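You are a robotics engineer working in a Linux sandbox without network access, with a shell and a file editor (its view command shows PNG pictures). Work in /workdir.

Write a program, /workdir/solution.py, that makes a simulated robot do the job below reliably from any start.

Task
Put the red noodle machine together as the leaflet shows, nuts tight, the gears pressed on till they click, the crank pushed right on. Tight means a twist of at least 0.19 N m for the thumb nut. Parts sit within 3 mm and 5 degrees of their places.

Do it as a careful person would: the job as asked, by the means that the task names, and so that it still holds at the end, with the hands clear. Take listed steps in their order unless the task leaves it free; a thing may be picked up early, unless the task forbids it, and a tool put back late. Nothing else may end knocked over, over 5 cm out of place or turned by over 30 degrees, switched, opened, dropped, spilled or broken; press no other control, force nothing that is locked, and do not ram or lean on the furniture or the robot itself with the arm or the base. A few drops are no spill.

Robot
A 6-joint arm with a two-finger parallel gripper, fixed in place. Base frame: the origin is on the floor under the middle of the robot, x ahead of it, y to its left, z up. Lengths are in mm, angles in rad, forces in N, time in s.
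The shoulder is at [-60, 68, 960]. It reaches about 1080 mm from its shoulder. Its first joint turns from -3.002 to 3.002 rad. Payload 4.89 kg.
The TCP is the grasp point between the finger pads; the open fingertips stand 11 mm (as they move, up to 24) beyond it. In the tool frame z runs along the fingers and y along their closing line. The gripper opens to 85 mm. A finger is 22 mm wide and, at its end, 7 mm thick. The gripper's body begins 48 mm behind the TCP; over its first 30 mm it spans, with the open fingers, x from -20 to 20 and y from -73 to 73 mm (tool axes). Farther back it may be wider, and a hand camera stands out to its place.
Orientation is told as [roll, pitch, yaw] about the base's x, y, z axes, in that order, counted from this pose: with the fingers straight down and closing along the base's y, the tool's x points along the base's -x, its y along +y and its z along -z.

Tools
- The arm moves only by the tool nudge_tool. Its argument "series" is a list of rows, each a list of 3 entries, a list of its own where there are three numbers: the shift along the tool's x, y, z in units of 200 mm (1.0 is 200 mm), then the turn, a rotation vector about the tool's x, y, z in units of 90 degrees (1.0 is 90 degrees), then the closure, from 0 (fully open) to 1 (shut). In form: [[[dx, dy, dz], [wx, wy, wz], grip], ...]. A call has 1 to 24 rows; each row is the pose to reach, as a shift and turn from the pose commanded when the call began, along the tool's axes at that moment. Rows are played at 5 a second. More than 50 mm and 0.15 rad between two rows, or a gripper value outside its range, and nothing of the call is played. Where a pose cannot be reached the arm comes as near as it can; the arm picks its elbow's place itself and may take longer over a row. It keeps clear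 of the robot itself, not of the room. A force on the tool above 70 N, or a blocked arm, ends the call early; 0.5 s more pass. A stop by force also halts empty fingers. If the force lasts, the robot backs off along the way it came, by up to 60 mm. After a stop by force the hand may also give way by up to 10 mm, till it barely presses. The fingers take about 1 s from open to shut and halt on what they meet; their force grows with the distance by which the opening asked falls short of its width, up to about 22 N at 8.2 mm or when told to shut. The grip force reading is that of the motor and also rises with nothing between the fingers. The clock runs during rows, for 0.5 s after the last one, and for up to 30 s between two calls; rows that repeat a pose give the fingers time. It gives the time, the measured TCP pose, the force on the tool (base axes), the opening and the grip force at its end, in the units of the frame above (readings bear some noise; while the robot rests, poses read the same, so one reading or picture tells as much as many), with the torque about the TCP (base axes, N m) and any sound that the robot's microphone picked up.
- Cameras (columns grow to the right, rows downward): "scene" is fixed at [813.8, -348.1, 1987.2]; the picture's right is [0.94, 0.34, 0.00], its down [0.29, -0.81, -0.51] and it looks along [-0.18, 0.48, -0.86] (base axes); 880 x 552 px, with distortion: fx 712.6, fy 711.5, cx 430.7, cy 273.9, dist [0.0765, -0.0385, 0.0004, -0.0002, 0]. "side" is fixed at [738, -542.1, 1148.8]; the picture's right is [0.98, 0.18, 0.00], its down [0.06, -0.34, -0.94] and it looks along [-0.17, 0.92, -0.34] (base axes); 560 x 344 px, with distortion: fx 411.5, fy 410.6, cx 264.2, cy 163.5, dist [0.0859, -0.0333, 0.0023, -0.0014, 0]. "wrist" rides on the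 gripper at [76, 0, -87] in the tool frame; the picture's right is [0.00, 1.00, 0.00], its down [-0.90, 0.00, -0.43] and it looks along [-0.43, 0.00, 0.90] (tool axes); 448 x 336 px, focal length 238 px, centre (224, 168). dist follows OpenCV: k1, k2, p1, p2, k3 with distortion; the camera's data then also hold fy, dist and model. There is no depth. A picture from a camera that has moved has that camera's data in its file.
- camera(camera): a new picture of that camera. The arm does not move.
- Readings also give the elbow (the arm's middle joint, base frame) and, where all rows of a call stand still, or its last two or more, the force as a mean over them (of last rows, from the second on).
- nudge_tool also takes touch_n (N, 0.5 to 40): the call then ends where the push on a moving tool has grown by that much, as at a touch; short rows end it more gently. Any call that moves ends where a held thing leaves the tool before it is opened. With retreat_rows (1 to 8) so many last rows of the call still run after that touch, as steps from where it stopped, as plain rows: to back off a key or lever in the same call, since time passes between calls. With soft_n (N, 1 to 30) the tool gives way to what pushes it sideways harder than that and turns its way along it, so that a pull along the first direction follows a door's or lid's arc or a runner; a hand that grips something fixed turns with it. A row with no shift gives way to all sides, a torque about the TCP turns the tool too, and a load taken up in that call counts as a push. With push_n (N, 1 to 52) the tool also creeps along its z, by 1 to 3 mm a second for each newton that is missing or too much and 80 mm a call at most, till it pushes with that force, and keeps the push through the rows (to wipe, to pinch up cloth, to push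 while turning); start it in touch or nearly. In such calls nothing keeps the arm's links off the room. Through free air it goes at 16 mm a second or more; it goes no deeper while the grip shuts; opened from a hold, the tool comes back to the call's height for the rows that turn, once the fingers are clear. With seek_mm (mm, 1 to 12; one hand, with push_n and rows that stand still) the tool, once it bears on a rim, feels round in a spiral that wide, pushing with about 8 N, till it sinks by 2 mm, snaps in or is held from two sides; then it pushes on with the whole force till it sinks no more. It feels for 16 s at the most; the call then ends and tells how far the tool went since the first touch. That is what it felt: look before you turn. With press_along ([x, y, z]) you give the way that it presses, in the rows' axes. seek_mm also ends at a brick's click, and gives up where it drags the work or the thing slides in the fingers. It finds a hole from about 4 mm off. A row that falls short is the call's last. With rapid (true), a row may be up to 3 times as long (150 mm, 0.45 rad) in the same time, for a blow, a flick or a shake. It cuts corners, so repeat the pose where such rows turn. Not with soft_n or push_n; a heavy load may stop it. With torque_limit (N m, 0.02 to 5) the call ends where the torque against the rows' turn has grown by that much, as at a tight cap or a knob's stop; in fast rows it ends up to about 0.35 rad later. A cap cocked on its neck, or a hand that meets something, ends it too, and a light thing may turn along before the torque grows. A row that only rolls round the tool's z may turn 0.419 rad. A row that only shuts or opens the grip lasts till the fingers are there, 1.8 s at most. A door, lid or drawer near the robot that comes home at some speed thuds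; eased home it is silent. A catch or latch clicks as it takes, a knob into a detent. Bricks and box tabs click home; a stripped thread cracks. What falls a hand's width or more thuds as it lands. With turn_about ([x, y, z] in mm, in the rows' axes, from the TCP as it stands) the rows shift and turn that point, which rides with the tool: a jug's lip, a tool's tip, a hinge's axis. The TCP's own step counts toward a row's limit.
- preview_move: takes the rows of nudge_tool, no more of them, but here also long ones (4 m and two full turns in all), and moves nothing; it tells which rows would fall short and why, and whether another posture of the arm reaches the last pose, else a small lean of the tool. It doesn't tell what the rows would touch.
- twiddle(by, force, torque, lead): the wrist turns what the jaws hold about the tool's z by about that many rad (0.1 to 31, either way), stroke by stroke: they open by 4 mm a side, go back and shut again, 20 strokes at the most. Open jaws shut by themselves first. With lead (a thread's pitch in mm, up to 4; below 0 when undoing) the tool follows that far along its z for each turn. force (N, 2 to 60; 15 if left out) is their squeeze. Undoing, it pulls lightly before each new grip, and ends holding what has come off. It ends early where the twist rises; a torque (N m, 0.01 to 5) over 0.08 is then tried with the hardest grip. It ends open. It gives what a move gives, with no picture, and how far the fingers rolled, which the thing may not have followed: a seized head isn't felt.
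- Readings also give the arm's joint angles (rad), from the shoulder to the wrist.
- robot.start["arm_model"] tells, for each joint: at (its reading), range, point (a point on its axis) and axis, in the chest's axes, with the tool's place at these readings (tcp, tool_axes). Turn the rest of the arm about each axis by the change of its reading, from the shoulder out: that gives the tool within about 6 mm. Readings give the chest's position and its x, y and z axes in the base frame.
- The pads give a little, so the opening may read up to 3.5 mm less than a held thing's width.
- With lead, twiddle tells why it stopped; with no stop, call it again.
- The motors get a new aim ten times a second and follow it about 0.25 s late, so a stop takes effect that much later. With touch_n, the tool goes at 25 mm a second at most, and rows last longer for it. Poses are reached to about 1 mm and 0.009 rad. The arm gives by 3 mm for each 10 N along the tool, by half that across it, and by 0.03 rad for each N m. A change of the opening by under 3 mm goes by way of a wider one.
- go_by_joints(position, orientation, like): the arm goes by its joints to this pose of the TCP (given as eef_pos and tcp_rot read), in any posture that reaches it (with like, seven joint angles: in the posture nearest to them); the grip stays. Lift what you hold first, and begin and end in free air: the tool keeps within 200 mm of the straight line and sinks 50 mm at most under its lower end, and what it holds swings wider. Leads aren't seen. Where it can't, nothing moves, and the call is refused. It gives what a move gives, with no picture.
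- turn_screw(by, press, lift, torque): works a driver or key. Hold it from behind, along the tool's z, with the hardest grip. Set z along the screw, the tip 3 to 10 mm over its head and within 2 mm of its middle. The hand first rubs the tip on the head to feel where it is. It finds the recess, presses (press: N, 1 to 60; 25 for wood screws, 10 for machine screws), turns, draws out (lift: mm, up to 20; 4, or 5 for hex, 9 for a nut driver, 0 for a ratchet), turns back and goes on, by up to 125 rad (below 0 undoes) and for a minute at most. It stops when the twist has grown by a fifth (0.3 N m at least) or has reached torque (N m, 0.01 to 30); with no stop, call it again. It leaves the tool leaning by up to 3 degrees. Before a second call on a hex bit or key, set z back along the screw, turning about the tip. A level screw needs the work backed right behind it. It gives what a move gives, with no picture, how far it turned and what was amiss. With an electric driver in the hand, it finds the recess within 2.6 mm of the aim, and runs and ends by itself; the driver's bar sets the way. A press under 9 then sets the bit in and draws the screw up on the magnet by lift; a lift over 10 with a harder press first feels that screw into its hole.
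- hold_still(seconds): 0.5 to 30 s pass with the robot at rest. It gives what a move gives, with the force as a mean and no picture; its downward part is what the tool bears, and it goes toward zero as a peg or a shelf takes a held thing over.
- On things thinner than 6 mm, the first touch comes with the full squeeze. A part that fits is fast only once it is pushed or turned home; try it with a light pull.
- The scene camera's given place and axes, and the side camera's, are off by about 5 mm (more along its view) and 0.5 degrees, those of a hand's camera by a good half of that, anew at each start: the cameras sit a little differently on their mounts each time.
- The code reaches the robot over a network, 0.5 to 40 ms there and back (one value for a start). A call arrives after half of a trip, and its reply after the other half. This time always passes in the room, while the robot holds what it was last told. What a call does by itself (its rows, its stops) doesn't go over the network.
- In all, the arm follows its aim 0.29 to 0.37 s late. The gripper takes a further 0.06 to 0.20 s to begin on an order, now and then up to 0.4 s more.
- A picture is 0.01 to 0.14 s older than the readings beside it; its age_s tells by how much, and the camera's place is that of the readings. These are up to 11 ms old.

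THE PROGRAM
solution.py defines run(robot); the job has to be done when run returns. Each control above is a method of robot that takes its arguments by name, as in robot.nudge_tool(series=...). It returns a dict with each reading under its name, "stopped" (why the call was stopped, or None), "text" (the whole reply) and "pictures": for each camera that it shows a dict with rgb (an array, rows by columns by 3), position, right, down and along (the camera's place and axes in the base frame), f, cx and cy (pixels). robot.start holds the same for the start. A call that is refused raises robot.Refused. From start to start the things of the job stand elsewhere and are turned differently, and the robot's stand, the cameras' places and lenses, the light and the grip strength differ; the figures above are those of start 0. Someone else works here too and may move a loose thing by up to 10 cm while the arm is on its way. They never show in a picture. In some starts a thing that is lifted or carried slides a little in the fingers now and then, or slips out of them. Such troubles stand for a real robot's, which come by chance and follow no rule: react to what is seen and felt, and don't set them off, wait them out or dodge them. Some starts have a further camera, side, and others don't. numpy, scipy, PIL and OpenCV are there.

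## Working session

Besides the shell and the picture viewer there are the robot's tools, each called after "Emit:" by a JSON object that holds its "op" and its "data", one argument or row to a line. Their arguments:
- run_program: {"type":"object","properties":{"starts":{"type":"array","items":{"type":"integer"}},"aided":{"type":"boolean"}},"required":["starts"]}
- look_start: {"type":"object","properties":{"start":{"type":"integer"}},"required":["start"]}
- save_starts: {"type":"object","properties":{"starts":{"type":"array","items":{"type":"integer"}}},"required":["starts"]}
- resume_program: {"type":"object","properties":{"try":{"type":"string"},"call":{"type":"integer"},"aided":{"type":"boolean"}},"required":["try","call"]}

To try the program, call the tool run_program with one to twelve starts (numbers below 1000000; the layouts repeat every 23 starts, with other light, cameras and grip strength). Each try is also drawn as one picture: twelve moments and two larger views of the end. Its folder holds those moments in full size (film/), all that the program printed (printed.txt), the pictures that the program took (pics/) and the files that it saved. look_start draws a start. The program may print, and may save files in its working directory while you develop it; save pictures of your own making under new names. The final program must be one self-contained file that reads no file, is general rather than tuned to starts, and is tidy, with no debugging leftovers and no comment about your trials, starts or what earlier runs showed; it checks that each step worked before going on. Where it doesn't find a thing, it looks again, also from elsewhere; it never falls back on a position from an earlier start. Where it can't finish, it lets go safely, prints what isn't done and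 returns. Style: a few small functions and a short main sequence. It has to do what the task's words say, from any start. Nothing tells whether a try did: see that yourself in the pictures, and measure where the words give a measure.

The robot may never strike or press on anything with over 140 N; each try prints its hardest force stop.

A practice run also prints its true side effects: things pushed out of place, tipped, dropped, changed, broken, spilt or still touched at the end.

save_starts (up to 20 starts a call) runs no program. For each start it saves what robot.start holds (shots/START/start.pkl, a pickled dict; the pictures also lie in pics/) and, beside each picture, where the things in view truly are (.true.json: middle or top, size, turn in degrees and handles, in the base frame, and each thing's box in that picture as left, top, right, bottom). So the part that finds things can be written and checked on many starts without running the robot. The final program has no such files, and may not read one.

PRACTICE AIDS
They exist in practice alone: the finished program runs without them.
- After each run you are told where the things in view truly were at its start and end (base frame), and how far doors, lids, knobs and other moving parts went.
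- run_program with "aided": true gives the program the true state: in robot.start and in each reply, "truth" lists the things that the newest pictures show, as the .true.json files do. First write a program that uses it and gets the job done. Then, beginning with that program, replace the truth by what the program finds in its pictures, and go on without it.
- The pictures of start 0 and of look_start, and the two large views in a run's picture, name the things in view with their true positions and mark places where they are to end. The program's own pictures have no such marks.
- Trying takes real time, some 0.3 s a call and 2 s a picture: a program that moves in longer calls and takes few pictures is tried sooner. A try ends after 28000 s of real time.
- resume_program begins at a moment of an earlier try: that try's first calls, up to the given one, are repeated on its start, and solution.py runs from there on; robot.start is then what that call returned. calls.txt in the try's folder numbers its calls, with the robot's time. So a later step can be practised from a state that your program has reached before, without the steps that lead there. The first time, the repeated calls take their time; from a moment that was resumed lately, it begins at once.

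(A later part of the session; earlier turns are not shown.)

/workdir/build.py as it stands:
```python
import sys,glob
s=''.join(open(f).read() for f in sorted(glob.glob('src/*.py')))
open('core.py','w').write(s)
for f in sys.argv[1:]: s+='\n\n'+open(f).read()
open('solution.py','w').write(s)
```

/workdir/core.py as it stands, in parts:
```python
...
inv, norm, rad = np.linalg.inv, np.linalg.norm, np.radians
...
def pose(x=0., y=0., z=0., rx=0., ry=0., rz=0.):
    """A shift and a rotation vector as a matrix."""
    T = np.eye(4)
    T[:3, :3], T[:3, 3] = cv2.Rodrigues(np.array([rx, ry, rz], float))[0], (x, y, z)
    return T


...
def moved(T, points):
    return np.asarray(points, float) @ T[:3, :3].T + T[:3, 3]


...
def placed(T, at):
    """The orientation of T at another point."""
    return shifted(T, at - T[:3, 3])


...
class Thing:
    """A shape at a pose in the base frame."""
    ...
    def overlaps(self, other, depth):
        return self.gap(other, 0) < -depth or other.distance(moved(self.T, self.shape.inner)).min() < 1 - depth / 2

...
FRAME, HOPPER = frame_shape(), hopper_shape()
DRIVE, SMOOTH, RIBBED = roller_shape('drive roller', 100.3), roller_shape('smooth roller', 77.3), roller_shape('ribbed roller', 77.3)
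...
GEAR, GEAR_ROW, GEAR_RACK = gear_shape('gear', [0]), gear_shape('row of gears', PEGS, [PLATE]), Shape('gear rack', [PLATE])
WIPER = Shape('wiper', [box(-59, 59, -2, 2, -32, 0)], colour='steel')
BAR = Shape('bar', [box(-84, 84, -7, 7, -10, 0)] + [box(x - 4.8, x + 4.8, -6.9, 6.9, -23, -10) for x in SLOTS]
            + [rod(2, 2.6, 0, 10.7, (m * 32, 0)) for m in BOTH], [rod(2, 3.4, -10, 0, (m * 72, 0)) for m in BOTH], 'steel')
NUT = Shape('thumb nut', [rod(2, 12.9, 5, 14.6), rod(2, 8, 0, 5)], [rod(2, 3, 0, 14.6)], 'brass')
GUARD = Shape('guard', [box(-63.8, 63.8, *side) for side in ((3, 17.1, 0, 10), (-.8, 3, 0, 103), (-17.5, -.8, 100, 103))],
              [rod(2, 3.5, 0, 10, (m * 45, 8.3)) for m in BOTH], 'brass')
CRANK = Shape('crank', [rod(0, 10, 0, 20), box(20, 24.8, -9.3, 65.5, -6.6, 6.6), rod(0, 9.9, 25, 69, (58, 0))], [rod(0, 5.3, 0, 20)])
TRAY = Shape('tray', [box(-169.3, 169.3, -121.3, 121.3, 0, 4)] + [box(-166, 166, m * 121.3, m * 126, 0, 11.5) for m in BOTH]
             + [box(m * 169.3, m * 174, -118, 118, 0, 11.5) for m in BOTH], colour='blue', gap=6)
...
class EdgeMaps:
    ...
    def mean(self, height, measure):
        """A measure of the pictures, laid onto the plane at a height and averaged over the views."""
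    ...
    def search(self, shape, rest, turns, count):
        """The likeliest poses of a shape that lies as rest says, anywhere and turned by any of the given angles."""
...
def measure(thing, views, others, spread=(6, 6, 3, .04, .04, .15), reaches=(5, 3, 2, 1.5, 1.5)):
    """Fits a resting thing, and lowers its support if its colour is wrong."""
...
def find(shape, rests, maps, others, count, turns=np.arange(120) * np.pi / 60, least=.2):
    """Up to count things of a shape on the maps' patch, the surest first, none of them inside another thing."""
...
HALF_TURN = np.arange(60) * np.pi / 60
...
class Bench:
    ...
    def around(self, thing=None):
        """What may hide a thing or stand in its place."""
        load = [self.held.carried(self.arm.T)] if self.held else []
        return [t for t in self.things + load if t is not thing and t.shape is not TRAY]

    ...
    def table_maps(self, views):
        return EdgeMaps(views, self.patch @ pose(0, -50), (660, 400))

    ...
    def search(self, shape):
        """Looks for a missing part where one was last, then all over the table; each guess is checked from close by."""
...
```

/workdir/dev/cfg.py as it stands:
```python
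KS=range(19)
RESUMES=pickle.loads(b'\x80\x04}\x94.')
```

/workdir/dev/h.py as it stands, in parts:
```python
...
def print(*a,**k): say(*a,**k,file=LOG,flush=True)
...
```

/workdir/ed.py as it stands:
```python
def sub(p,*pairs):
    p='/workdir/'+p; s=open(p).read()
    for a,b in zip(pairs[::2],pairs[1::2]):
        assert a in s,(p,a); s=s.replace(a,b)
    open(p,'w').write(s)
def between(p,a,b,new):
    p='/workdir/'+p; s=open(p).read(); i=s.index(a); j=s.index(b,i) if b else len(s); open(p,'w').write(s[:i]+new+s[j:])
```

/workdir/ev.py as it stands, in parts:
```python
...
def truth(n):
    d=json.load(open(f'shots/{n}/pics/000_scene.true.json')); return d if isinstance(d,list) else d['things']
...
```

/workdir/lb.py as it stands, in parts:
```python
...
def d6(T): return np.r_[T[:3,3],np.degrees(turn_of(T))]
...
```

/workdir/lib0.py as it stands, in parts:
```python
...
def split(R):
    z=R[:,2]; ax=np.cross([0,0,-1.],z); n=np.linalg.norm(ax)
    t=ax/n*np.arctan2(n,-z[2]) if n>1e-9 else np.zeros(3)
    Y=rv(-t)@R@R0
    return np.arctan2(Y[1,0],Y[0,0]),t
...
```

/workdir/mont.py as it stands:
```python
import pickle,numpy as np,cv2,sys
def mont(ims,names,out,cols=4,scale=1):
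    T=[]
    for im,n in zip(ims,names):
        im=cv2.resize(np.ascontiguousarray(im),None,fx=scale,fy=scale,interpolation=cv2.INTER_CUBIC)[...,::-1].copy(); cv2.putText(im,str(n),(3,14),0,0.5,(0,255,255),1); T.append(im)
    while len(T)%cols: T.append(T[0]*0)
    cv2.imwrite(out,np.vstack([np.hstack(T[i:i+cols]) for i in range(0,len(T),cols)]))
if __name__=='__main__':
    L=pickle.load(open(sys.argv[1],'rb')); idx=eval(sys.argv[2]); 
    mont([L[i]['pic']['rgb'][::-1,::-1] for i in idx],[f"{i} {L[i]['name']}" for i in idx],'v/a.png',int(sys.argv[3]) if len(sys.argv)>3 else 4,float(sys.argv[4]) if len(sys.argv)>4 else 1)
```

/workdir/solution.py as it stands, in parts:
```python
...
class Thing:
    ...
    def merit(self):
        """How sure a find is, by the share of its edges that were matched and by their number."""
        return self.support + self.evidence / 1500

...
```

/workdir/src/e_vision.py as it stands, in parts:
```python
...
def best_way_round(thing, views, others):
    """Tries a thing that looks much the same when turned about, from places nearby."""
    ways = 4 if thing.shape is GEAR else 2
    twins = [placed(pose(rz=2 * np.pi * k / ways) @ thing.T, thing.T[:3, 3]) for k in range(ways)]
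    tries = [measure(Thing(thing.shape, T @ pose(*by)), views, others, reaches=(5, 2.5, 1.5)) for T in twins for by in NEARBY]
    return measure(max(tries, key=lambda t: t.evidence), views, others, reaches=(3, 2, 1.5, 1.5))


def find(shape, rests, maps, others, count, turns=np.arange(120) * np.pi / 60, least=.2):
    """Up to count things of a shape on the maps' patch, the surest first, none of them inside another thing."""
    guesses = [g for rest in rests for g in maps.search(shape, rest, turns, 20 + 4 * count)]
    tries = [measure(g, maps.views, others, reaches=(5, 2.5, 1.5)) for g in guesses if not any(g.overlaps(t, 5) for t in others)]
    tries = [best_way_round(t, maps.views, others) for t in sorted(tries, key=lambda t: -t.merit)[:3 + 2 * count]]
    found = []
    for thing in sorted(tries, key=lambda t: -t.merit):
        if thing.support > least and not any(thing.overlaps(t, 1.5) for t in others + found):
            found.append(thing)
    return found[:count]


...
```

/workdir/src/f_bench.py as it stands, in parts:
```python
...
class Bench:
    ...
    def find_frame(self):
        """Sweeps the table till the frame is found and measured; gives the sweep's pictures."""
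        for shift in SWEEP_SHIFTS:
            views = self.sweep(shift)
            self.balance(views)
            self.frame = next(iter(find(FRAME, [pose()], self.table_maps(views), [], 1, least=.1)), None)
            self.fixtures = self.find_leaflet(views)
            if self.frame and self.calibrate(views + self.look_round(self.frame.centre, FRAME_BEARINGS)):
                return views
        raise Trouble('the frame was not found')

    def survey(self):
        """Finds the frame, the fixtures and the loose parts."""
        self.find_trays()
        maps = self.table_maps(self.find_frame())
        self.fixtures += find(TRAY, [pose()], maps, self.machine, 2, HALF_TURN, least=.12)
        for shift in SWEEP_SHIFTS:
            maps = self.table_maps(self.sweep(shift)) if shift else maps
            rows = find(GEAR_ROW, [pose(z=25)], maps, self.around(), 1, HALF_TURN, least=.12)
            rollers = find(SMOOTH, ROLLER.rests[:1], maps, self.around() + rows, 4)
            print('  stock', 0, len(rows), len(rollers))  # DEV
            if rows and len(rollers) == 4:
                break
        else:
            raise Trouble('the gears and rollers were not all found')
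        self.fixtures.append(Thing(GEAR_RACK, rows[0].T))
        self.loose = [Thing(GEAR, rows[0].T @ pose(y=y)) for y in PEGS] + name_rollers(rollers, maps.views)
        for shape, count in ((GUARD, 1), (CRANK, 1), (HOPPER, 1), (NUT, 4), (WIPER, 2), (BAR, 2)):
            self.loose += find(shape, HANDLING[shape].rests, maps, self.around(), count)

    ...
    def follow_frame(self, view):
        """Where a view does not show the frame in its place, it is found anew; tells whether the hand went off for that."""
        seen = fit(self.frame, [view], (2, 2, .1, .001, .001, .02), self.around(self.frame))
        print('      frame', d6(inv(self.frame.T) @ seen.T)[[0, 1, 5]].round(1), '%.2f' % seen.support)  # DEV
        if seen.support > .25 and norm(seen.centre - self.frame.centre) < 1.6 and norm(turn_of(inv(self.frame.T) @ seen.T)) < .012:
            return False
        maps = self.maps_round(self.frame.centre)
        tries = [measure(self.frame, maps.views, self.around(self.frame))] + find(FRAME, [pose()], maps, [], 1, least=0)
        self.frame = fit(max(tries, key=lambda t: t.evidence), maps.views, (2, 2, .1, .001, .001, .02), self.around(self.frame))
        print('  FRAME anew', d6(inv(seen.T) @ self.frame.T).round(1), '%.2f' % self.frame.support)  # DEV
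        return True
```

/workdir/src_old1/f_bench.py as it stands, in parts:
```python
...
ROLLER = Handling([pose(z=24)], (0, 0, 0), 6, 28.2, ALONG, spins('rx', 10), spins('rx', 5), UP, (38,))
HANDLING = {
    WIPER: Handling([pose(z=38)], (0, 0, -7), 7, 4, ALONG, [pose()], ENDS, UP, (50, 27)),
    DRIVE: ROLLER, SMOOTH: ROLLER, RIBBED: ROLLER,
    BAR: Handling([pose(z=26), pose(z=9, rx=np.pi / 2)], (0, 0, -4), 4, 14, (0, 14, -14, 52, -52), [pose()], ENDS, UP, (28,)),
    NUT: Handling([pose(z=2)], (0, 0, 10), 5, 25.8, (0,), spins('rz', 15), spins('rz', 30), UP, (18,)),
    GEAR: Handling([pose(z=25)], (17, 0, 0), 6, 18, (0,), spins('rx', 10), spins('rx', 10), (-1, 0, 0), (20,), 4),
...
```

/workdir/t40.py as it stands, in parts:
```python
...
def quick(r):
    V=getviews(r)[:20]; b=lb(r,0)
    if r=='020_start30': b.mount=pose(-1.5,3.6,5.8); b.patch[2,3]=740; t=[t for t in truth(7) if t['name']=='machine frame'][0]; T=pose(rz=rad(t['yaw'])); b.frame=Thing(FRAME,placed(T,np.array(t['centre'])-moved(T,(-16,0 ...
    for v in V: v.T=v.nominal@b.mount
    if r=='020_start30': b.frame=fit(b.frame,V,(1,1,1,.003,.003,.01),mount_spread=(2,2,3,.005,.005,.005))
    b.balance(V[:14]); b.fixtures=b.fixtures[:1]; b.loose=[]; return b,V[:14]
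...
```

```bash
cd /workdir && cat src/h_job.py src/i_main.py; cat lb.py t37.py dev/x1.py dev/h.py mk.py sm.sh
```

```text
# ---------------------------------------------------------------- taking parts and putting them in

ASIDES = ((0, 0), (1.3, 0), (-1.3, 0), (0, 1.2), (0, -1.2), (2.6, 0), (-2.6, 0))
PUSHED_ON = {GEAR: 16.1, CRANK: 24.6}        # how far the face to push on is from the part's origin


class Fitter(Planner):
    """Takes the parts from the table and puts them into the frame."""
    grasp = source = None                    # how the held part was gripped, and the tool's pose where it came free

    @property
    def pads(self):
        """The middle of the grip, in the tool's frame."""
        return pose(z=tip_reach(self.grasp.width) - 5)

    # ------------------------------------------------------------ picking up and setting down

    def choose_grasp(self, part, goal):
        self.grasp = self.plan_grasp(part, goal)
        if not self.grasp:
            raise Trouble(f'the {part.shape.name} cannot be gripped as it lies')
        return part.T @ self.grasp.hold

    def take(self, part, goal):
        """Looks at a part from close by, grips it and lifts it out."""
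        arm, tool = self.arm, self.choose_grasp(part, goal)
        views = [self.look_from(tool @ pose(-50, 30, -110)), self.look_from(tool @ pose(z=-55))]
        self.confirm(part, views)
        tool = self.choose_grasp(part, goal)
        print('  take', part.shape.name, 'tilt %.0f cost %.2f' % (np.degrees(tilt_of(tool)), self.grasp.cost), self.grasp[2:])  # DEV
        arm.open_to(self.grasp.opening)
        self.approach(tool @ pose(z=-45))
        for back in (20, 0):
            if arm.line(tool @ pose(z=-back), step=5, touch_n=6):
                self.balked.append(tool)
                raise Trouble(f'the fingers met something at the {part.shape.name}')
        self.confirm(part, views + [self.look()])
        self.grip(part)
        self.source, lifted = leaving(part, arm.T)
        arm.play(arm.route(arm.T, self.source, 5) + arm.route(self.source, lifted, 7))
        self.check_held(self.look())

    def grip(self, part):
        """Shuts the fingers on a part, which centres it between them."""
        arm, width = self.arm, self.grasp.width
        arm.open_to(0)
        if not width - 4.5 < arm.width < width + 2:
            raise Trouble(f'the fingers did not close on the {part.shape.name}')
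        self.loose.remove(part)
        self.held, arm.least_width = part.carried(inv(arm.T)), max(1.5, width - 7)
        self.held.T[1, 3] -= (self.held.T @ self.grasp.hold @ self.pads)[1, 3]

    def check_held(self, view):
        """Measures the part in the fingers; it is taken to have slid only where that fits clearly better."""
        part, pads, tries = self.held.carried(self.arm.T), self.arm.T @ self.pads, []
        fall = unit(-pads[2, :3] * (1, 0, 1))
        for x, drop, pitch in itertools.product((-4, -2, 0, 2, 4), (0, 2.5, 5, 7.5, 10), (-.06, 0, .06)):
            slid = part.carried(pads @ pose(*fall * drop + (x, 0, 0), ry=pitch) @ inv(pads))
            tries.append(fit(slid, [view], (1, .2, .5, .005, .02, .005), reaches=(4, 2.5, 1.5), pivot=pads))
            tries[-1].evidence -= 20 + 2 * drop
        best, same = max(tries, key=lambda t: t.evidence), fit(part, [view], (.1, .2, .1, .005, .002, .005), reaches=(2, 1.5, 1.5), pivot=pads)
        print(f'   #{CALLS[0]} held', d6(inv(pads) @ same.T @ inv(part.T) @ pads).round(1), '%.0f' % same.evidence, d6(inv(pads) @ best.T @ inv(part.T) @ pads).round(1), '%.0f w%.1f' % (best.evidence + 20, self.arm.width))  # DEV
        if best.evidence > same.evidence and part.shape is not WIPER:
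            same = best
        self.held = same.carried(inv(self.arm.T))

    def push(self, way, force):
        """Pushes along a way until the tool goes no further."""
        for _ in range(6):
            before = self.arm.T
            self.arm.press(way, force)
            if (self.arm.T - before)[:3, 3] @ way < .7:
                break

    def release(self):
        self.arm.open_to(self.grasp.width + 5)
        self.held = None
        self.withdraw()

    def withdraw(self):
        back = self.arm.T @ pose(z=-32)
        self.arm.play(self.arm.route(self.arm.T, back, 8) + self.arm.route(back, self.arm.within_reach(shifted(back, UP * 20)), 10))

    def choose_placing(self, goal):
        """Where the held part is to go; the grasp as planned counts if the grasp as measured leaves too little room."""
        placing = self.placing(inv(self.held.T), self.grasp.width, goal) or self.placing(self.grasp.hold, self.grasp.width, goal)
        if not placing:
            raise Trouble(f'the hand has no room to let go of the {self.held.shape.name}')
        return placing

    def set_down(self, T, rests_at):
        """Lowers the held part to a pose until it stands, and lets go."""
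        self.travel(shifted(T, UP * 35) @ inv(self.held.T))
        self.check_held(self.look())
        self.arm.line(shifted(T, UP * 2) @ inv(self.held.T), step=3, touch_n=4)
        self.push(-UP, 3)
        part = Thing(self.held.shape, rests_at)
        self.release()
        self.loose.append(part)

    def fetch(self, shape, seat):
        """Takes the handiest part of a shape; first moves it, or what is in its way, if it could not go to its seat else."""
        for _ in range(3):
            goal = self.seat_goal(shape, seat)
            plans = [(self.plan_grasp(part, goal), part) for part in self.locate(shape)]
            grasp, part = min(plans, key=lambda plan: plan[0].cost if plan[0] else np.inf)
            if grasp:
                return self.take(part, goal)
            mover, spot = self.plan_move(part, goal)
            print('  MOVE', mover.shape.name, d6(mover.T).round(), d6(spot.poses[0]).round())  # DEV
            self.take(mover, spot)
            self.set_down(self.choose_placing(spot)[0], spot.poses[0])
        raise Trouble(f'the {shape.name} could not be taken')

    # ------------------------------------------------------------ putting in

    def tool_for(self, seat, back=0.):
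        """Where the tool must be for the held part to stand that far before its seat."""
        return self.frame.T @ shifted(seat, np.multiply(HANDLING[self.held.shape].way, back)) @ inv(self.held.T)

    def stand_off(self, seat):
        """How far the held part is from its seat."""
        return (inv(self.frame.T) @ self.arm.T @ self.held.T - seat)[:3, 3] @ HANDLING[self.held.shape].way

    def bring(self, seat, back):
        """Carries the held part to a distance before its seat, and looks at it and at the frame there."""
        self.travel(self.tool_for(seat, back))
        view = self.look()
        self.check_held(view)
        if self.follow_frame(view):
            self.travel(self.tool_for(seat, back))

    def enter_askew(self, seat):
        """A wiper is hardly shorter than the gap between the walls, so it goes down askew and is turned straight there."""
        for turn in (.3, -.3):
            askew = seat @ pose(rz=turn)
            if self.arm.reaches(self.tool_for(askew, 26), self.tool_for(askew, 80)):
                break
        self.bring(askew, 80)
        if self.arm.line(self.tool_for(askew, 29), step=5, touch_n=4):
            raise Trouble('the wiper did not go between the walls')
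        self.arm.play([self.tool_for(seat @ pose(rz=turn * k), 29) for k in (.7, .4, .25, .15, .07, 0)])

    def insert(self, seat):
        """Brings the held part into its seat; where it lands on a rim, it is drawn back and tried a little to one side."""
        arm, shape, how = self.arm, self.held.shape, HANDLING[self.held.shape]
        goal = self.seat_goal(shape, seat)
        twin, short = self.choose_placing(goal)
        seat, arm.heard = inv(self.frame.T) @ twin, ''
        if shape is WIPER:
            self.enter_askew(seat)
        else:
            self.bring(seat, goal.lead)
            arm.line(self.tool_for(seat, how.entry + 10), step=5, touch_n=4)
        for a, b in ASIDES:
            self.check_held(self.look())
            aim, inward = shifted(seat, (a, b, 0) if how.way[2] else (0, a, b)), -self.frame.T[:3, :3] @ how.way
            for back in (6, 3):
                arm.line(self.tool_for(aim, how.entry + back), step=3)
            arm.line(self.tool_for(aim, short - 1), step=2, touch_n=5)
            print('  at', shape.name, off(self, seat), 'tilt %.0f' % np.degrees(tilt_of(arm.T)), 'short', short)  # DEV
            if self.stand_off(seat) > short + 1 or not short:
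                self.push(inward, 8)
            print('  pushed', off(self, seat), arm.reply['force'], arm.reply['ft_torque'])  # DEV
            if self.stand_off(seat) < short + 4.5:
                return
            arm.line(shifted(arm.T, -inward * (how.entry + 8 - self.stand_off(seat))), step=4)
        raise Trouble(f'the {shape.name} did not go in')

    def tighten(self, seat):
        """Turns the nut down its stud, from straight above, until the twist says that it is tight; tells whether it did."""
        arm, stud = self.arm, (self.frame.T @ seat)[:3, 3]
        tool = tool_at(stud + UP * (6.5 + tip_reach(26)), np.arctan2(stud[1], stud[0]))
        arm.open_to(38)
        self.approach(shifted(tool, UP * 35))
        tight = False
        for _ in range(6):
            tool = tool_at(tool[:3, 3], lean_and_yaw(arm.T)[1])
            if tight or arm.line(tool, step=4, touch_n=6):
                break
            tight = 'rose to the torque' in arm.note(self.robot.twiddle(by=31, force=15, torque=.26, lead=1.))['text']
            print('  twiddled', ((arm.T - tool)[:3, 3]).round(1))  # DEV
            if arm.width < 34 and not tight:
                arm.open_to(38)
        arm.line(shifted(arm.T, UP * 45), step=12)
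        return tight

    def press_home(self, shape, seat):
        """Pushes a gear along its shaft till it clicks, or the crank to its stop, with the shut fingertips; tells whether it is home."""
        arm, outward = self.arm, self.frame.T[:3, :3] @ HANDLING[shape].way
        home = moved(self.frame.T @ seat, (PUSHED_ON[shape], 0, 0)) + outward * 11 + UP * (tip_reach(0) - 6)
        tools = [tool_at(home, yaw_of(self.frame.T) + turn) for turn in (0, np.pi)]
        tool = min(tools, key=lambda T: norm(turn_of(inv(T) @ arm.T)) + 9 * (not arm.reaches(T, shifted(T, UP * 50 + outward * 20))))
        arm.open_to(0)
        self.approach(shifted(tool, UP * 45 + outward * 20))
        arm.line(shifted(tool, outward * 20), step=5, touch_n=5)
        arm.line(shifted(tool, -outward * 2), step=2, touch_n=4)
        for force in (4, 8, 14, 18):
            arm.press(-outward, force, rows=10)
            print('  home', force, ((arm.T - tool)[:3, 3] @ self.frame.T[:3, :3]).round(1), (arm.reply['force'] @ self.frame.T[:3, :3]).round(1), arm.heard)  # DEV
            if 'snap' in arm.heard:
                break
        left = (arm.T - tool)[:3, 3] @ outward
        arm.line(shifted(arm.T, outward * 10), step=4)
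        arm.line(shifted(arm.T, UP * 50), step=12)
        return abs(left) < 2.5 if shape is CRANK else 'snap' in arm.heard

    def is_seated(self, shape, seat, within):
        """Whether the part is seen so near its seat, from where the hand is or else from several sides."""
        def seen(views, twins):
            seats = [shifted(seat, np.multiply(HANDLING[shape].way, back)) for back in range(0, within, 3)]
            parts = [Thing(shape, self.frame.T @ at @ twin) for at in seats for twin in twins]
            fits = [(fit(part, views, (1.5, 1.5, 1.5, .02, .02, .02), self.around()), part) for part in parts]
            best, part = max(fits, key=lambda pair: pair[0].evidence)
            print('  inspect', len(views), ((best.centre - part.centre) @ self.frame.T[:3, :3]).round(1), '%.2f' % best.support)  # DEV
            return best.support > .3 and norm(best.centre - part.centre) < 3
        if seen([self.look()], ONLY):
            return True
        views = self.look_round((self.frame.T @ seat)[:3, 3], SEAT_BEARINGS)
        self.follow_frame(views[-1])
        return seen(views, ROUND if shape is CRANK else ONLY)

    # ------------------------------------------------------------ a whole step

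    def back_off(self):
        """After trouble: gives up what has slipped away, and takes the hand out of the work."""
        arm = self.arm
        if self.held and not arm.least_width:
            self.held, self.last_seen = None, arm.T[:3, 3]
        if self.held:
            arm.line(shifted(arm.T, UP * 40), step=5, touch_n=15)
        else:
            arm.open_to(arm.width + 8)
            self.withdraw()

    def mount_part(self, shape, seat):
        """One step of the leaflet, tried again where it goes wrong."""
        inserted, self.slacks = False, SLACKS[:-1]
        for _ in range(6):
            try:
                if self.held and (self.held.shape is not GEAR or shape is not GEAR):
                    self.put_back()
                if not inserted:
                    if not self.held:
                        self.fetch(shape, seat)
                        mark(self, f'{len(self.fitted)}h')  # DEV
                    self.insert(seat)
                    self.release()
                    inserted = True
                fast = self.tighten(seat) if shape is NUT else shape not in PUSHED_ON or self.press_home(shape, seat)
                if not self.is_seated(shape, seat, 3 if fast else 12):
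                    inserted, self.last_seen = False, moved(self.frame.T @ seat, shape.centre)
                    raise Trouble(f'the {shape.name} is not in its seat')
                if fast:
                    self.fitted.append(Thing(shape, seat))
                    return
            except (Trouble, self.robot.Refused) as trouble:
                print(f'{trouble}; trying again')
                self.back_off()
        raise Trouble(f'the {shape.name} could not be put in')

    def put_back(self):
        """Sets the held part down where it came from."""
        self.set_down(*[self.source @ self.held.T] * 2)

    def stand_clear(self):
        """Lets go safely of what is still held, and lifts the hand away."""
        try:
            if self.held:
                self.put_back()
        except (Trouble, self.robot.Refused):
            if self.arm.least_width:
                self.arm.least_width = None
                self.push(-UP, 3)
                self.release()
        self.arm.line(self.arm.within_reach(shifted(self.arm.T, UP * 120)), step=20, touch_n=15)
# ---------------------------------------------------------------- the job

def run(robot):
    fitter = Fitter(robot)
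    try:
        fitter.survey()
        for shape, seat in STEPS:
            fitter.mount_part(shape, seat)
        print('The noodle machine is put together.')
    except (Trouble, robot.Refused) as trouble:
        print(f'Stopped, as {trouble}. Not in place:', ', '.join(shape.name for shape, _ in STEPS[len(fitter.fitted):]))
    fitter.stand_clear()
"""load a bench from a run's marked state"""
from sv import *
import core
core.print=lambda *a,**k:None
np.set_printoptions(precision=1,suppress=True,linewidth=170)
def d6(T): return np.r_[T[:3,3],np.degrees(turn_of(T))]
core.d6=d6; core.CALLS=[0]
class R: pass
def lb(run,tag):
    n=int(run.split('start')[1]); r=R(); r.start=pickle.load(open(f'shots/{n%23}/start.pkl','rb'))
    b=Fitter(r); d=pickle.load(open(f'runs/{run}/state.pkl','rb'))[tag] if not isinstance(tag,dict) else tag
    b.mount,b.patch=d['mount'],d['patch']; b.frame=unpack(d['frame'])[0]; b.held=(unpack(d['held'])+[None])[0]
    b.fixtures,b.loose,b.fitted=(unpack(d[k]) for k in('fixtures','loose','fitted')); b.grasp=d.get('grasp') and Grasp(*d['grasp'])
    return b
def rep(b,tool,w):
    h=Thing(hand_shape(round(w)),tool)
    return [int(b.arm.reaches(T)) for T in (tool,tool@pose(z=-45),shifted(tool,UP*35))],[(t.shape.name,round(float(h.gap(t,3)),1)) for t in b.things if h.gap(t,3)<3],round(float(h.bottom-b.table),1)
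"""offline survey test on recorded views"""
from lb import *
import glob
def offline(r):
    V=getviews(r)[:20]; b=lb(r,0); pat=b.patch.copy(); pat[2,3]=740; b=Fitter(b.robot); b.patch=pat
    for v in V: v.T=v.nominal.copy()
    b.find_trays=lambda:None; b.sweep=lambda s=0:V[:14] if not s else 1/0
    def lr(*a):
        for v in V[14:]: v.image*=b.gain
        return V[14:]
    b.look_round=lr; L=[]; core.print=lambda *a,**k:L.append(a); b.L=L; offline.L=L; b.survey(); return b,L
if __name__=='__main__':
  for r in [x[5:] for g in sys.argv[1:] for x in sorted(glob.glob('runs/'+g))]:
    n=int(r.split('start')[1])
    try: b,L=offline(r)
    except ZeroDivisionError as e: print(r,'RESWEEP',offline.L); continue
    tr=truth(n%23); t=[t for t in tr if t['name']=='machine frame'][0]; E={}
    for p in b.loose:
        if p.shape is not NUT:
            d=min(norm(p.centre-q['centre']) for q in tr if p.shape.name in q['name']); E[p.shape.name[:4]]=max(E.get(p.shape.name[:4],0),d)
    print(n,[l[2:] for l in L],(moved(b.frame.T,(-16,0,68))-t['centre']).round(1),d6(b.mount)[:3],len(b.fixtures),len(b.loose),d6(inv(b.frame.T)@b.fixtures[0].T).round()[[0,1,5]],round(b.fixtures[0].support,2),'trays',[float(round(t.support,2)) for t in b.fixtures if t.shape is TRAY],{k:int(v) for k,v in E.items() if v>3},flush=True)
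def off(b,seat): return (d6(inv(b.frame.T)@b.arm.T@b.held.T@inv(placed(seat,np.zeros(3))))-np.r_[seat[:3,3],0,0,0]).round(1)
def run(robot):
    R=RESUMES[min(RESUMES,key=lambda t:abs(t-robot.start.get('time_s',0)))] if RESUMES else None
    b=Fitter(Spy(robot,R))
    try:
        if R: restore(b,R); CALLS[0]=R['call']
        else: b.survey(); mark(b,0)
        for k in KS:
            b.mount_part(*STEPS[k]); mark(b,k+1)
    except Trouble as t: print('TROUBLE',t); say('TROUBLE',t,len(b.fitted))
    finally: dump()
    b.stand_clear()
import pickle,os,time,re
np.set_printoptions(precision=2,suppress=True,linewidth=170)
SH={k:v for k,v in globals().items() if isinstance(v,Shape)}; NM={v:k for k,v in SH.items()}
CALLS=[0]; VIEWS=open('views.pkl','wb')
FULL=open('full.txt','w'); KEYS=set()
LOG=open('log.txt','w'); say=print
def print(*a,**k): say(*a,**k,file=LOG,flush=True)
class Spy:
    def __init__(s,r,R=None):
        s.r=r; s.start=r.start; s.Refused=r.Refused
        if R: s.start={**r.start,**r.hold_still(seconds=.5)}; R['call']+=1
    def __getattr__(s,k):
        def f(**a):
            CALLS[0]+=1; rep=getattr(s.r,k)(**a)
            if k!='camera':
                FULL.write(f'#{CALLS[0]} {k} '+str({x:y for x,y in a.items() if x!='series'})+'\n'+rep['text']+'\n'+str([x for x in rep if x not in KEYS])+'\n'); KEYS.update(rep)
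                extra=[l for l in rep['text'].split('\n') if l.split(':')[0] not in('time_s','eef_pos','tcp_rot','force','ft_torque','width','grip_force','joint angles','elbow','chest position','chest axes','truth')]
                extra=re.sub(r'joints allow[^]]*]|; the commanded pose now lies.*got|the force on the tool changed by as much as was asked','',' '.join(extra))
                if rep.get("stopped") or k not in("nudge_tool","hold_still") or any(w in extra for w in('heard','short','seek','felt')): print(f'   #{CALLS[0]} {k}',{x:y for x,y in a.items() if x not in('series','press_along')},'F',np.array(rep['force']),'w',rep['width'],'|',extra[:400])
            return rep
        return f
def pack(ts): return [(NM[t.shape],t.T) for t in ts if t]
def unpack(l): return [Thing(SH[k],T) for k,T in l]
def state(b): return dict(gain=b.gain,mount=b.mount,patch=b.patch.copy(),frame=pack([b.frame]),held=pack([b.held]),fixtures=pack(b.fixtures),loose=pack(b.loose),fitted=pack(b.fitted),closure=b.arm.closure,grasp=b.grasp and tuple(b.grasp),source=b.source)
def restore(b,d):
    b.gain=d.get('gain',1.); b.mount,b.patch,b.arm.closure=d['mount'],d['patch'],d['closure']; b.frame=unpack(d['frame'])[0]; b.held=(unpack(d['held'])+[None])[0]; b.arm.least_width=b.held and 1.5
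    b.grasp,b.source=d.get('grasp') and Grasp(*d['grasp']),d.get('source')
    b.fixtures,b.loose,b.fitted=(unpack(d[k]) for k in('fixtures','loose','fitted'))
SAVED={}
def mark(b,tag):
    SAVED[tag]=dict(state(b),call=CALLS[0]); pickle.dump(SAVED,open('state.pkl','wb')); print(f'== {tag} call {CALLS[0]} cpu {time.process_time():.0f}')
def d6(T): return np.r_[T[:3,3],np.degrees(turn_of(T))]
_look=Bench.look
def look(b):
    b.arm.rest(); pic=b.arm.picture(); v=View(pic,b.gain).on_hand(b.arm.T,b.arm.width,b.mount)
    pickle.dump(dict(call=CALLS[0],pic=pic,T=b.arm.T,width=b.arm.width,state=state(b) if b.frame else None),VIEWS); VIEWS.flush(); return v
Bench.look=look
_fit=fit; LAST=[None]
def fit(*a,**k): LAST[0]=_fit(*a,**k); return LAST[0]
def dump(): say('cpu',round(time.process_time()))
def wrapm(name,before,after):
    f=getattr(Bench,name)
    def g(b,*a,**k):
        x=before(b,*a); r=f(b,*a,**k); after(b,x,*a); return r
    setattr(Bench,name,g)
"""python3 mk.py dev/x.py 'KS' [run tag]...: builds a dev solution, optionally resuming from marked states"""
import sys,pickle,subprocess
R={}
for run,t in zip(sys.argv[3::2],sys.argv[4::2]):
    S=pickle.load(open(f'runs/{run}/state.pkl','rb')); d=S[int(t) if t.isdigit() else t]
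    tm=[float(l.split()[1]) for l in open(f'runs/{run}/calls.txt') if l.split()[0]==str(d['call'])][0]; R[tm]=d; print(run,'call',d['call'],tm)
open('dev/cfg.py','w').write(f'KS={sys.argv[2]}\nRESUMES=pickle.loads({pickle.dumps(R)!r})\n')
subprocess.run(['python3','build.py','dev/h.py','dev/cfg.py']+sys.argv[1].split(','))
#!/bin/bash
# sm.sh RUN: troubles per start
for d in runs/$1_*; do echo "-- ${d#*start}: $(grep -h 'trying again\|MOVE\|SEARCH\|FRAME anew\|TROUBLE' $d/log.txt | sed 's/; trying again//; s/MOVE \([a-z]*\).*/MOVE \1/; s/FRAME anew.*/FRAME/' | uniq -c | tr -s ' ' | tr '\n' '|' | cut -c1-600) $(grep '^==' $d/log.txt | tail -1)"; done
```

```bash
cd /workdir && export OMP_NUM_THREADS=1 OPENBLAS_NUM_THREADS=1 && cat > t42.py <<'E'
from t40 import *
for r in sys.argv[1:]:
    b,V=quick(r); n=int(r.split('start')[1]); g=np.mean([q['centre'] for q in truth(n%23) if q['name']=='gear'],0); cy=[t['yaw'] for t in truth(n%23) if t['name']=='crank'][0]
    T=pose(rz=rad(cy+90)); T=placed(T,g-moved(T,(6,0,0))); maps=b.table_maps(V); t=measure(Thing(GEAR_ROW,T),V,b.around())
    print(r,'true',round(t.support,2),round(t.evidence),d6(inv(T)@t.T).round())
    for turns in (HALF_TURN,np.arange(120)*np.pi/60):
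        G=maps.search(GEAR_ROW,pose(z=25),turns,24)
        M=[measure(x,V,b.around(),reaches=(5,2.5,1.5)) for x in G]
        order=np.argsort([-m.merit for m in M])
        for k in range(24):
            if norm(G[k].centre-t.centre)<60 or k in order[:3]:
                print('  ',k,list(order).index(k),d6(inv(t.T)@G[k].T).round()[[0,1,2,5]],d6(inv(t.T)@M[k].T).round(),round(M[k].support,2),round(M[k].evidence),any(G[k].overlaps(q,5) for q in b.around()))
        print()
E
python3 t42.py 020_start30 020_start37
```

```text
020_start30 true 0.42 469 [ 0. -1. -1. -0. -0. -0.]
   0 12 [   5.    4.    1. -178.] [   6.    5.    1.   -0.   -1. -176.] 0.12 -425 False
   7 0 [ 611. -155.   -2.   89.] [ 612. -155.   -7.    3.    2.   89.] 0.09 -161 False
   13 1 [ 586. -154.   -2.   89.] [ 589. -154.   -7.    4.    0.   89.] 0.08 -182 False
   14 22 [   6.  -41.    0. -178.] [   8.  -40.    2.   -3.   -1. -178.] 0.08 -506 False
   15 2 [ 112. -213.   -0.  155.] [ 111. -214.   -4.   -5.   -8.  157.] 0.09 -222 False

   0 0 [ 0. -1.  1. -1.] [-0. -0.  0. -0.  0.  0.] 0.42 470 False
   3 1 [ 1. 44.  1.  2.] [ 0. 45. -0.  0. -0. -0.] 0.28 162 False
   5 2 [  1. -44.   0.  -1.] [  0. -45.   0.  -0.  -1.  -0.] 0.25 32 False

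020_start37 true 0.41 528 [-0. -0. -1. -0. -0.  0.]
   0 11 [   8.   -1.    1. -180.] [  11.    0.    0.   13.   -0. -179.] 0.14 -374 False
   6 20 [   7.   42.    1. -180.] [   7.   40.    0.  -11.    1. -179.] 0.1 -505 False
   8 2 [731. 416.  -4.  66.] [734. 417.  -5.  -0.  -0.  62.] 0.04 -179 False
   12 1 [746. 402.  -5.  51.] [744. 403.  -5.  -1.   0.  50.] 0.06 -174 False
   13 22 [   4.  -42.    1. -177.] [   5.  -43.   -0.    2.   -1. -175.] 0.09 -570 False
   22 0 [743. 369.  -5.  33.] [744. 373.  -4.   0.  -1.  32.] 0.1 -172 False

   0 0 [3. 3. 1. 0.] [ 0.  0. -0. -0. -1.  0.] 0.41 517 False
   1 1 [ 4. 47.  1.  0.] [ 0. 45. -0. -0. -1.  0.] 0.26 165 False
   5 2 [  1. -44.   1.   0.] [ -0. -44.   1.  -0.   0.  -0.] 0.21 137 False
   13 3 [  0. -16.   1.   0.] [ -0. -17.   0.  -0.  -1.  -0.] 0.11 -33 False
```

```bash
cd /workdir && export OMP_NUM_THREADS=1 OPENBLAS_NUM_THREADS=1 && python3 - <<'E'
from ed import *
sub('src/f_bench.py',"maps, self.around(), 1, HALF_TURN, least=.12)\n            rollers","maps, self.around(), 1, least=.12)\n            rollers")
E
python3 build.py; cat > t43.py <<'E'
from t40 import *
def one(r):
    b,V=quick(r); n=int(r.split('start')[1]); tr=truth(n%23); maps=b.table_maps(V); out=[]
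    def show(name,ts,k):
        out.append(name+' '+' '.join(('|' if i==k else '')+'%d/%d'%(t.support*100,t.evidence)+('' if t.shape in(NUT,TRAY,GEAR_ROW) or i>=k or min(norm(t.centre-q['centre']) for q in tr if t.shape.name.split()[-1] in q['name'])<9 else '!') for i,t in enumerate(ts))); return ts[:k]
    b.fixtures+=show('tr',find(TRAY,[pose()],maps,b.machine,2,HALF_TURN,least=0),2)
    rows=show('row',find(GEAR_ROW,[pose(z=25)],maps,b.around(),1,least=0),1)
    b.loose=rows+show('ro',find(SMOOTH,ROLLER.rests[:1],maps,b.around()+rows,5,least=0),4)
    for shape,count in ((GUARD, 1), (CRANK, 1), (HOPPER, 1), (NUT, 4), (WIPER, 2), (BAR, 2)):
        b.loose+=show(shape.name[:2].upper(),find(shape,HANDLING[shape].rests,maps,b.around(),count+1,least=0),count)
    print(n,*out,flush=True)
for r in [x[5:] for g in sys.argv[1:] for x in sorted(glob.glob('runs/'+g))]: one(r)
E
(timeout 570 python3 t43.py "020*" > o1.txt 2>&1 &  timeout 570 python3 t43.py "017*" > o2.txt 2>&1; wait); cat o1.txt o2.txt
```

```text
24 tr 30/411 20/231 row 30/299 ro 47/164 41/179! 36/102 32/34 |23/55 GU 57/289 |14/-47 CR 46/147 |32/117 HO 40/344 |33/42 TH 62/122 49/81 47/68 47/71 |17/-6 WI 64/326 55/328 |12/98 BA 49/509 40/284
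26 tr 40/277 34/346 row 17/-64 ro 49/232 48/229! 39/116 36/102 |30/108 GU 58/558 |39/131 CR 49/180 |38/75 HO 41/200 |29/27 TH 73/131 72/146 66/127 64/126 |19/-9 WI 62/379 61/355 |8/246 BA 54/520 48/481 |15/252
27 tr 34/233 34/164 row 40/559 ro 51/269! 48/231 39/109 38/103 |24/97 GU 58/607 |40/273 CR 55/230 |30/152 HO 52/583 |39/67 TH 72/153 68/150 66/141 65/138 |14/-12 WI 68/399 55/286 BA 49/519 49/482 |21/218
28 tr 33/374 33/220 row 44/665 ro 54/279 50/311! 39/111 37/84 |31/117 GU 68/735 |39/346 CR 56/259 |40/81 HO 63/910 |26/178 TH 76/162 74/170 77/117 73/154 |19/-6 WI 68/407 68/393 |25/221 BA 60/727 58/632 |26/390
29 tr 28/221 25/257 row 38/489 ro 53/235 50/258! 42/140 39/106 |25/99 GU 49/249 CR 58/286 |33/102 HO 52/680 |34/76 TH 71/152 70/140 68/152 63/112 |21/-17 WI 68/415 64/382 BA 52/575 45/457
30 tr 25/213 20/210 row 41/470 ro 61/193 53/210! 43/97 42/106 |35/39 GU 66/512 CR 48/148 |45/57 HO 56/733 |36/61 TH 74/163 72/79 42/70 24/72 |11/-59 WI 67/369 40/398 |40/145 BA 53/508 52/508
32 tr 29/288 28/260 row 35/290 ro 50/274 44/258! 43/203 41/196 |19/26 GU 57/392 |42/107 CR 47/158 |30/158 HO 51/555 |26/6 TH 71/146 65/159 66/141 50/128 WI 63/372 59/366 BA 54/700 48/571
33 tr 32/352 27/226 row 48/698 ro 50/300! 53/257 38/100 36/87 |28/73 GU 71/839 |46/406 CR 60/298 |36/206 HO 55/626 |31/82 TH 77/163 75/127 69/174 68/135 |16/-8 WI 70/427 68/415 |53/243 BA 63/794 55/538
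35 tr 21/275 11/330 row 43/619 ro 49/306! 50/238 39/132 39/124 |21/44 GU 74/818 CR 57/283 |29/101 HO 59/745 |27/23 TH 62/140 51/84 44/131 16/105 |8/-27 WI 67/391 62/366 BA 60/756 50/394
36 tr 24/285 24/147 row 48/730 ro 52/312! 54/190 41/113 40/122 |26/1 GU 70/779 |51/446 CR 56/268 |30/64 HO 61/839 |29/-5 TH 76/161 71/159 72/147 57/126 |19/-7 WI 65/355 62/334 |44/65 BA 62/732 60/686
23 tr 28/355 22/187 row 38/563 ro 51/229 49/254! 40/120 36/86 |33/42 GU 63/577 |20/166 CR 52/196 |31/101 HO 52/629 |35/71 TH 74/165 74/154 73/150 72/99 |19/-11 WI 68/425 65/399 BA 57/605 50/481 |23/194
25 tr 33/267 25/305 row 38/449 ro 50/245 43/237 37/92 36/88 |26/74 GU 56/425 CR 52/207 |34/81 HO 46/404 |28/5 TH 75/162 71/139 70/142 60/104 |21/-14 WI 67/430 67/396 BA 53/642 48/403 |18/359
31 tr 27/318 25/201 row 42/523 ro 52/227 50/252! 39/112 38/91 |25/79 GU 65/704 |47/333 CR 49/212 |29/155 HO 54/670 |32/52 TH 71/138 67/145 69/107 64/141 |18/-10 WI 71/419 70/417 |9/132 BA 56/653 56/621 |26/151
34 tr 33/377 25/381 row 22/385 ro 52/307! 52/251 38/109 38/106 |32/132 GU 70/831 |24/191 CR 59/299 |57/34 HO 65/946 |38/109 TH 75/171 73/157 71/165 70/147 |16/-10 WI 72/413 70/400 |27/193 BA 62/770 52/543 |19/415
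39 tr 31/353 34/182 row 41/522 ro 50/251 47/267! 37/93 36/85 |35/52 GU 64/729 |43/360 CR 57/269 |32/137 HO 55/700 |29/80 TH 78/166 69/152 66/145 65/126 |16/-9 WI 67/427 68/415 |45/189 BA 55/639 45/399 |23/226
40 tr 36/289 28/329 row 44/560 ro 52/283! 53/254 38/95 38/92 |31/129 GU 68/799 |50/371 CR 51/239 |28/148 HO 57/797 |29/76 TH 81/179 80/172 74/160 76/80 |24/-2 WI 72/424 70/403 |36/171 BA 61/690 46/364 |25/119
43 tr 28/342 32/153 row 37/526 ro 48/239 46/269! 39/141 39/118 |27/154 GU 63/718 |46/412 CR 56/281 |33/174 HO 49/484 |33/106 TH 75/156 74/152 74/153 70/141 |21/-3 WI 70/443 67/432 |44/169 BA 58/683 44/376 |21/329
45 tr 36/268 25/269 row 28/216 ro 44/144 40/180! 39/135 34/93 |26/48 GU 54/492 CR 46/150 |32/146 HO 41/242 |25/-41 TH 68/134 61/85 58/99 56/74 |14/-20 WI 61/361 62/338 |36/203 BA 54/616 34/287 |20/277
```

```bash
cd /workdir && export OMP_NUM_THREADS=1 OPENBLAS_NUM_THREADS=1 && python3 t42.py 020_start26 020_start34 2>&1 | tail -22; python3 t42.py 017_start45 | tail -8; cat sv.py | head -40
```

```text
020_start26 true 0.31 277 [-0. -0. -1. -0. -1.  0.]
   0 0 [3. 2. 1. 2.] [ 0.  0. -0. -0. -3.  0.] 0.3 242 False
   1 1 [ 1. 48.  1.  2.] [ 0. 45. -0. -0. -2.  0.] 0.18 -71 False
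   7 2 [  2. -44.   0.   2.] [  0. -44.  -0.  -0.  -1.  -0.] 0.16 -90 False

   0 6 [ 5. -2.  0. -1.] [ 5.  1.  4. -1. -6. -0.] 0.18 -377 False
   1 0 [ 1. 48.  1.  2.] [ 0. 45. -0. -0. -2.  0.] 0.18 -71 False
   8 1 [  2. -44.   0.  -1.] [  0. -45.  -0.  -0.  -2.  -0.] 0.16 -97 False
   21 2 [657. 135. -15. -94.] [655. 136. -17.  -3.  -1. -92.] 0.11 -214 False

Traceback (most recent call last):
  File "/workdir/t42.py", line 3, in <module>
    b,V=quick(r); n=int(r.split('start')[1]); g=np.mean([q['centre'] for q in truth(n%23) if q['name']=='gear'],0); cy=[t['yaw'] for t in truth(n%23) if t['name']=='crank'][0]
        ~~~~~^^^
  File "/workdir/t40.py", line 4, in quick
    V=getviews(r)[:20]; b=lb(r,0)
      ~~~~~~~~^^^
  File "/workdir/sv.py", line 8, in getviews
    f=open(f'runs/{run}/views.pkl','rb'); L=[]; out=[]
FileNotFoundError: [Errno 2] No such file or directory: 'runs/020_start34/views.pkl'
   0 2 [5. 1. 0. 3.] [ 2. -0.  1. -1. -2.  2.] 0.2 -299 False
   14 0 [ 3. 47.  1.  3.] [ 0. 45. -0.  0.  0.  0.] 0.16 -218 False
   22 1 [577.  43.  -6.  93.] [576.  43.  -4.  -4.   4.  90.] 0.12 -171 False

   0 0 [ 5.  1.  0. -0.] [ 0. -0. -0. -0.  0. -0.] 0.28 212 False
   3 2 [615.  98.  -6.  93.] [616.  99.  -8.  -0.  -4.  90.] 0.12 -273 False
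   19 1 [ 3. 47.  1.  3.] [ 0. 45. -0.  0.  0.  0.] 0.16 -218 False

"""python3 sv.py run 'calls' [cols] [scale] [overlay 0/1] [crop x0,y0,x1,y1]: views of a run with the state drawn in"""
from ev import *
import core
from mont import mont
SH={k:v for k,v in vars(core).items() if isinstance(v,Shape)}
def unpack(l): return [Thing(SH[k],T) for k,T in l]
def getviews(run):
    f=open(f'runs/{run}/views.pkl','rb'); L=[]; out=[]
    while f.peek(1):
        x=pickle.load(f); L+=x if isinstance(x,list) else [x]
    for l in L:
        s=l['state']; v=View(l['pic'],s.get('gain',1.) if s else 1.).on_hand(l['T'],l['width'],s['mount'] if s else np.eye(4)); v.call=l['call']; v.s=s; v.width=l['width']
        if s:
            v.frame=unpack(s['frame'])[0]; v.held=[t.carried(l['T']) for t in unpack(s['held'])]; v.fitted=[t.carried(v.frame.T) for t in unpack(s['fitted'])]; v.loose=unpack(s['loose']); v.fixtures=unpack(s['fixtures'])
        out.append(v)
    return out
if __name__=='__main__':
    a=sys.argv+[None]*5; V=getviews(a[1]); calls=eval(a[2]); sc=float(a[4] or 1); ims=[]; N=[]
    for c in calls:
        v=min(V,key=lambda v:abs(v.call-c)); o=a[5] or '1'
        im=draw(v,[] if o=='0' or not v.s else v.held if o=='h' else v.held+[v.frame]+v.fitted+v.loose+v.fixtures,sc)
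        if a[6]: x0,y0,x1,y1=(int(k*sc) for k in eval(a[6])); im=im[y0:y1,x0:x1]
        ims.append(im[::-1,::-1]); N.append(v.call)
    mont(ims,N,'v/a.png',int(a[3] or 3),1)
```

```bash
cd /workdir && export OMP_NUM_THREADS=1 OPENBLAS_NUM_THREADS=1 && python3 - <<'E'
from ed import *
sub('src/e_vision.py',"""    tries = [best_way_round(t, maps.views, others) for t in sorted(tries, key=lambda t: -t.merit)[:3 + 2 * count]]
    found = []
    for thing in sorted(tries, key=lambda t: -t.merit):
        if thing.support > least and""","""    likely = dict.fromkeys(tries[:count + 1] + sorted(tries, key=lambda t: -t.merit)[:3 + 2 * count])
    found = []
    for thing in sorted((best_way_round(t, maps.views, others) for t in likely), key=lambda t: -t.merit):
        if thing.merit > least and""")
sub('src/f_bench.py',"[], 1, least=.1)), None)","[], 1, least=-np.inf)), None)","maps, [], 1, least=0)","maps, [], 1, least=-np.inf)")
E
python3 build.py; cat > t44.py <<'E'
from t40 import *
for r in [x[5:] for g in sys.argv[1:] for x in sorted(glob.glob('runs/'+g))]:
    b,V=quick(r); n=int(r.split('start')[1]); g=np.mean([q['centre'] for q in truth(n%23) if q['name']=='gear'],0); cy=[t['yaw'] for t in truth(n%23) if t['name']=='crank'][0]
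    T=pose(rz=rad(cy+90)); T=placed(T,g-moved(T,(6,0,0))); maps=b.table_maps(V)
    print(n,[(d6(inv(T)@t.T).round()[[0,1,2,5]].astype(int).tolist(),int(100*t.support),round(t.evidence)) for t in find(GEAR_ROW,[pose(z=25)],maps,b.around(),1,least=-9)],end='; ',flush=True)
E
(timeout 570 python3 t44.py "020*" > o1.txt 2>&1 &  timeout 570 python3 t44.py "017*" > o2.txt 2>&1; wait); cat o1.txt o2.txt
```

```text
24 [([1, -1, -1, 0], 30, 300)]; 26 [([0, 0, -1, 0], 31, 307)]; 27 [([0, 0, 0, 0], 40, 559)]; 28 [([-1, 0, -1, 0], 44, 665)]; 29 [([0, -1, 0, 0], 38, 490)]; 30 [([0, -1, -1, 0], 41, 471)]; 32 [([0, 0, -1, 0], 35, 290)]; 33 [([0, 0, 0, 0], 48, 698)]; 35 [([0, 1, 0, 0], 43, 619)]; 36 [([-1, 0, -1, 0], 48, 730)]; 37 [([0, 0, -1, 0], 40, 528)]; 38 [([0, 0, 0, 0], 41, 544)]; 23 [([0, 0, -1, 0], 38, 564)]; 25 [([-1, -1, -1, 0], 38, 450)]; 31 [([-1, -1, 0, 0], 42, 524)]; 34 [([0, 0, 1, 0], 22, 385)]; 39 [([0, 0, 0, 0], 41, 523)]; 40 [([1, 0, 0, 0], 44, 560)]; 43 [([0, 0, 1, 0], 37, 526)]; 45 [([0, 0, -1, 0], 28, 217)]; 
```

```bash
cd /workdir
python3 mk.py dev/x1.py "range(19)" && python3 -c "import ast;ast.parse(open('solution.py').read())"
```

```text
(no output)
```

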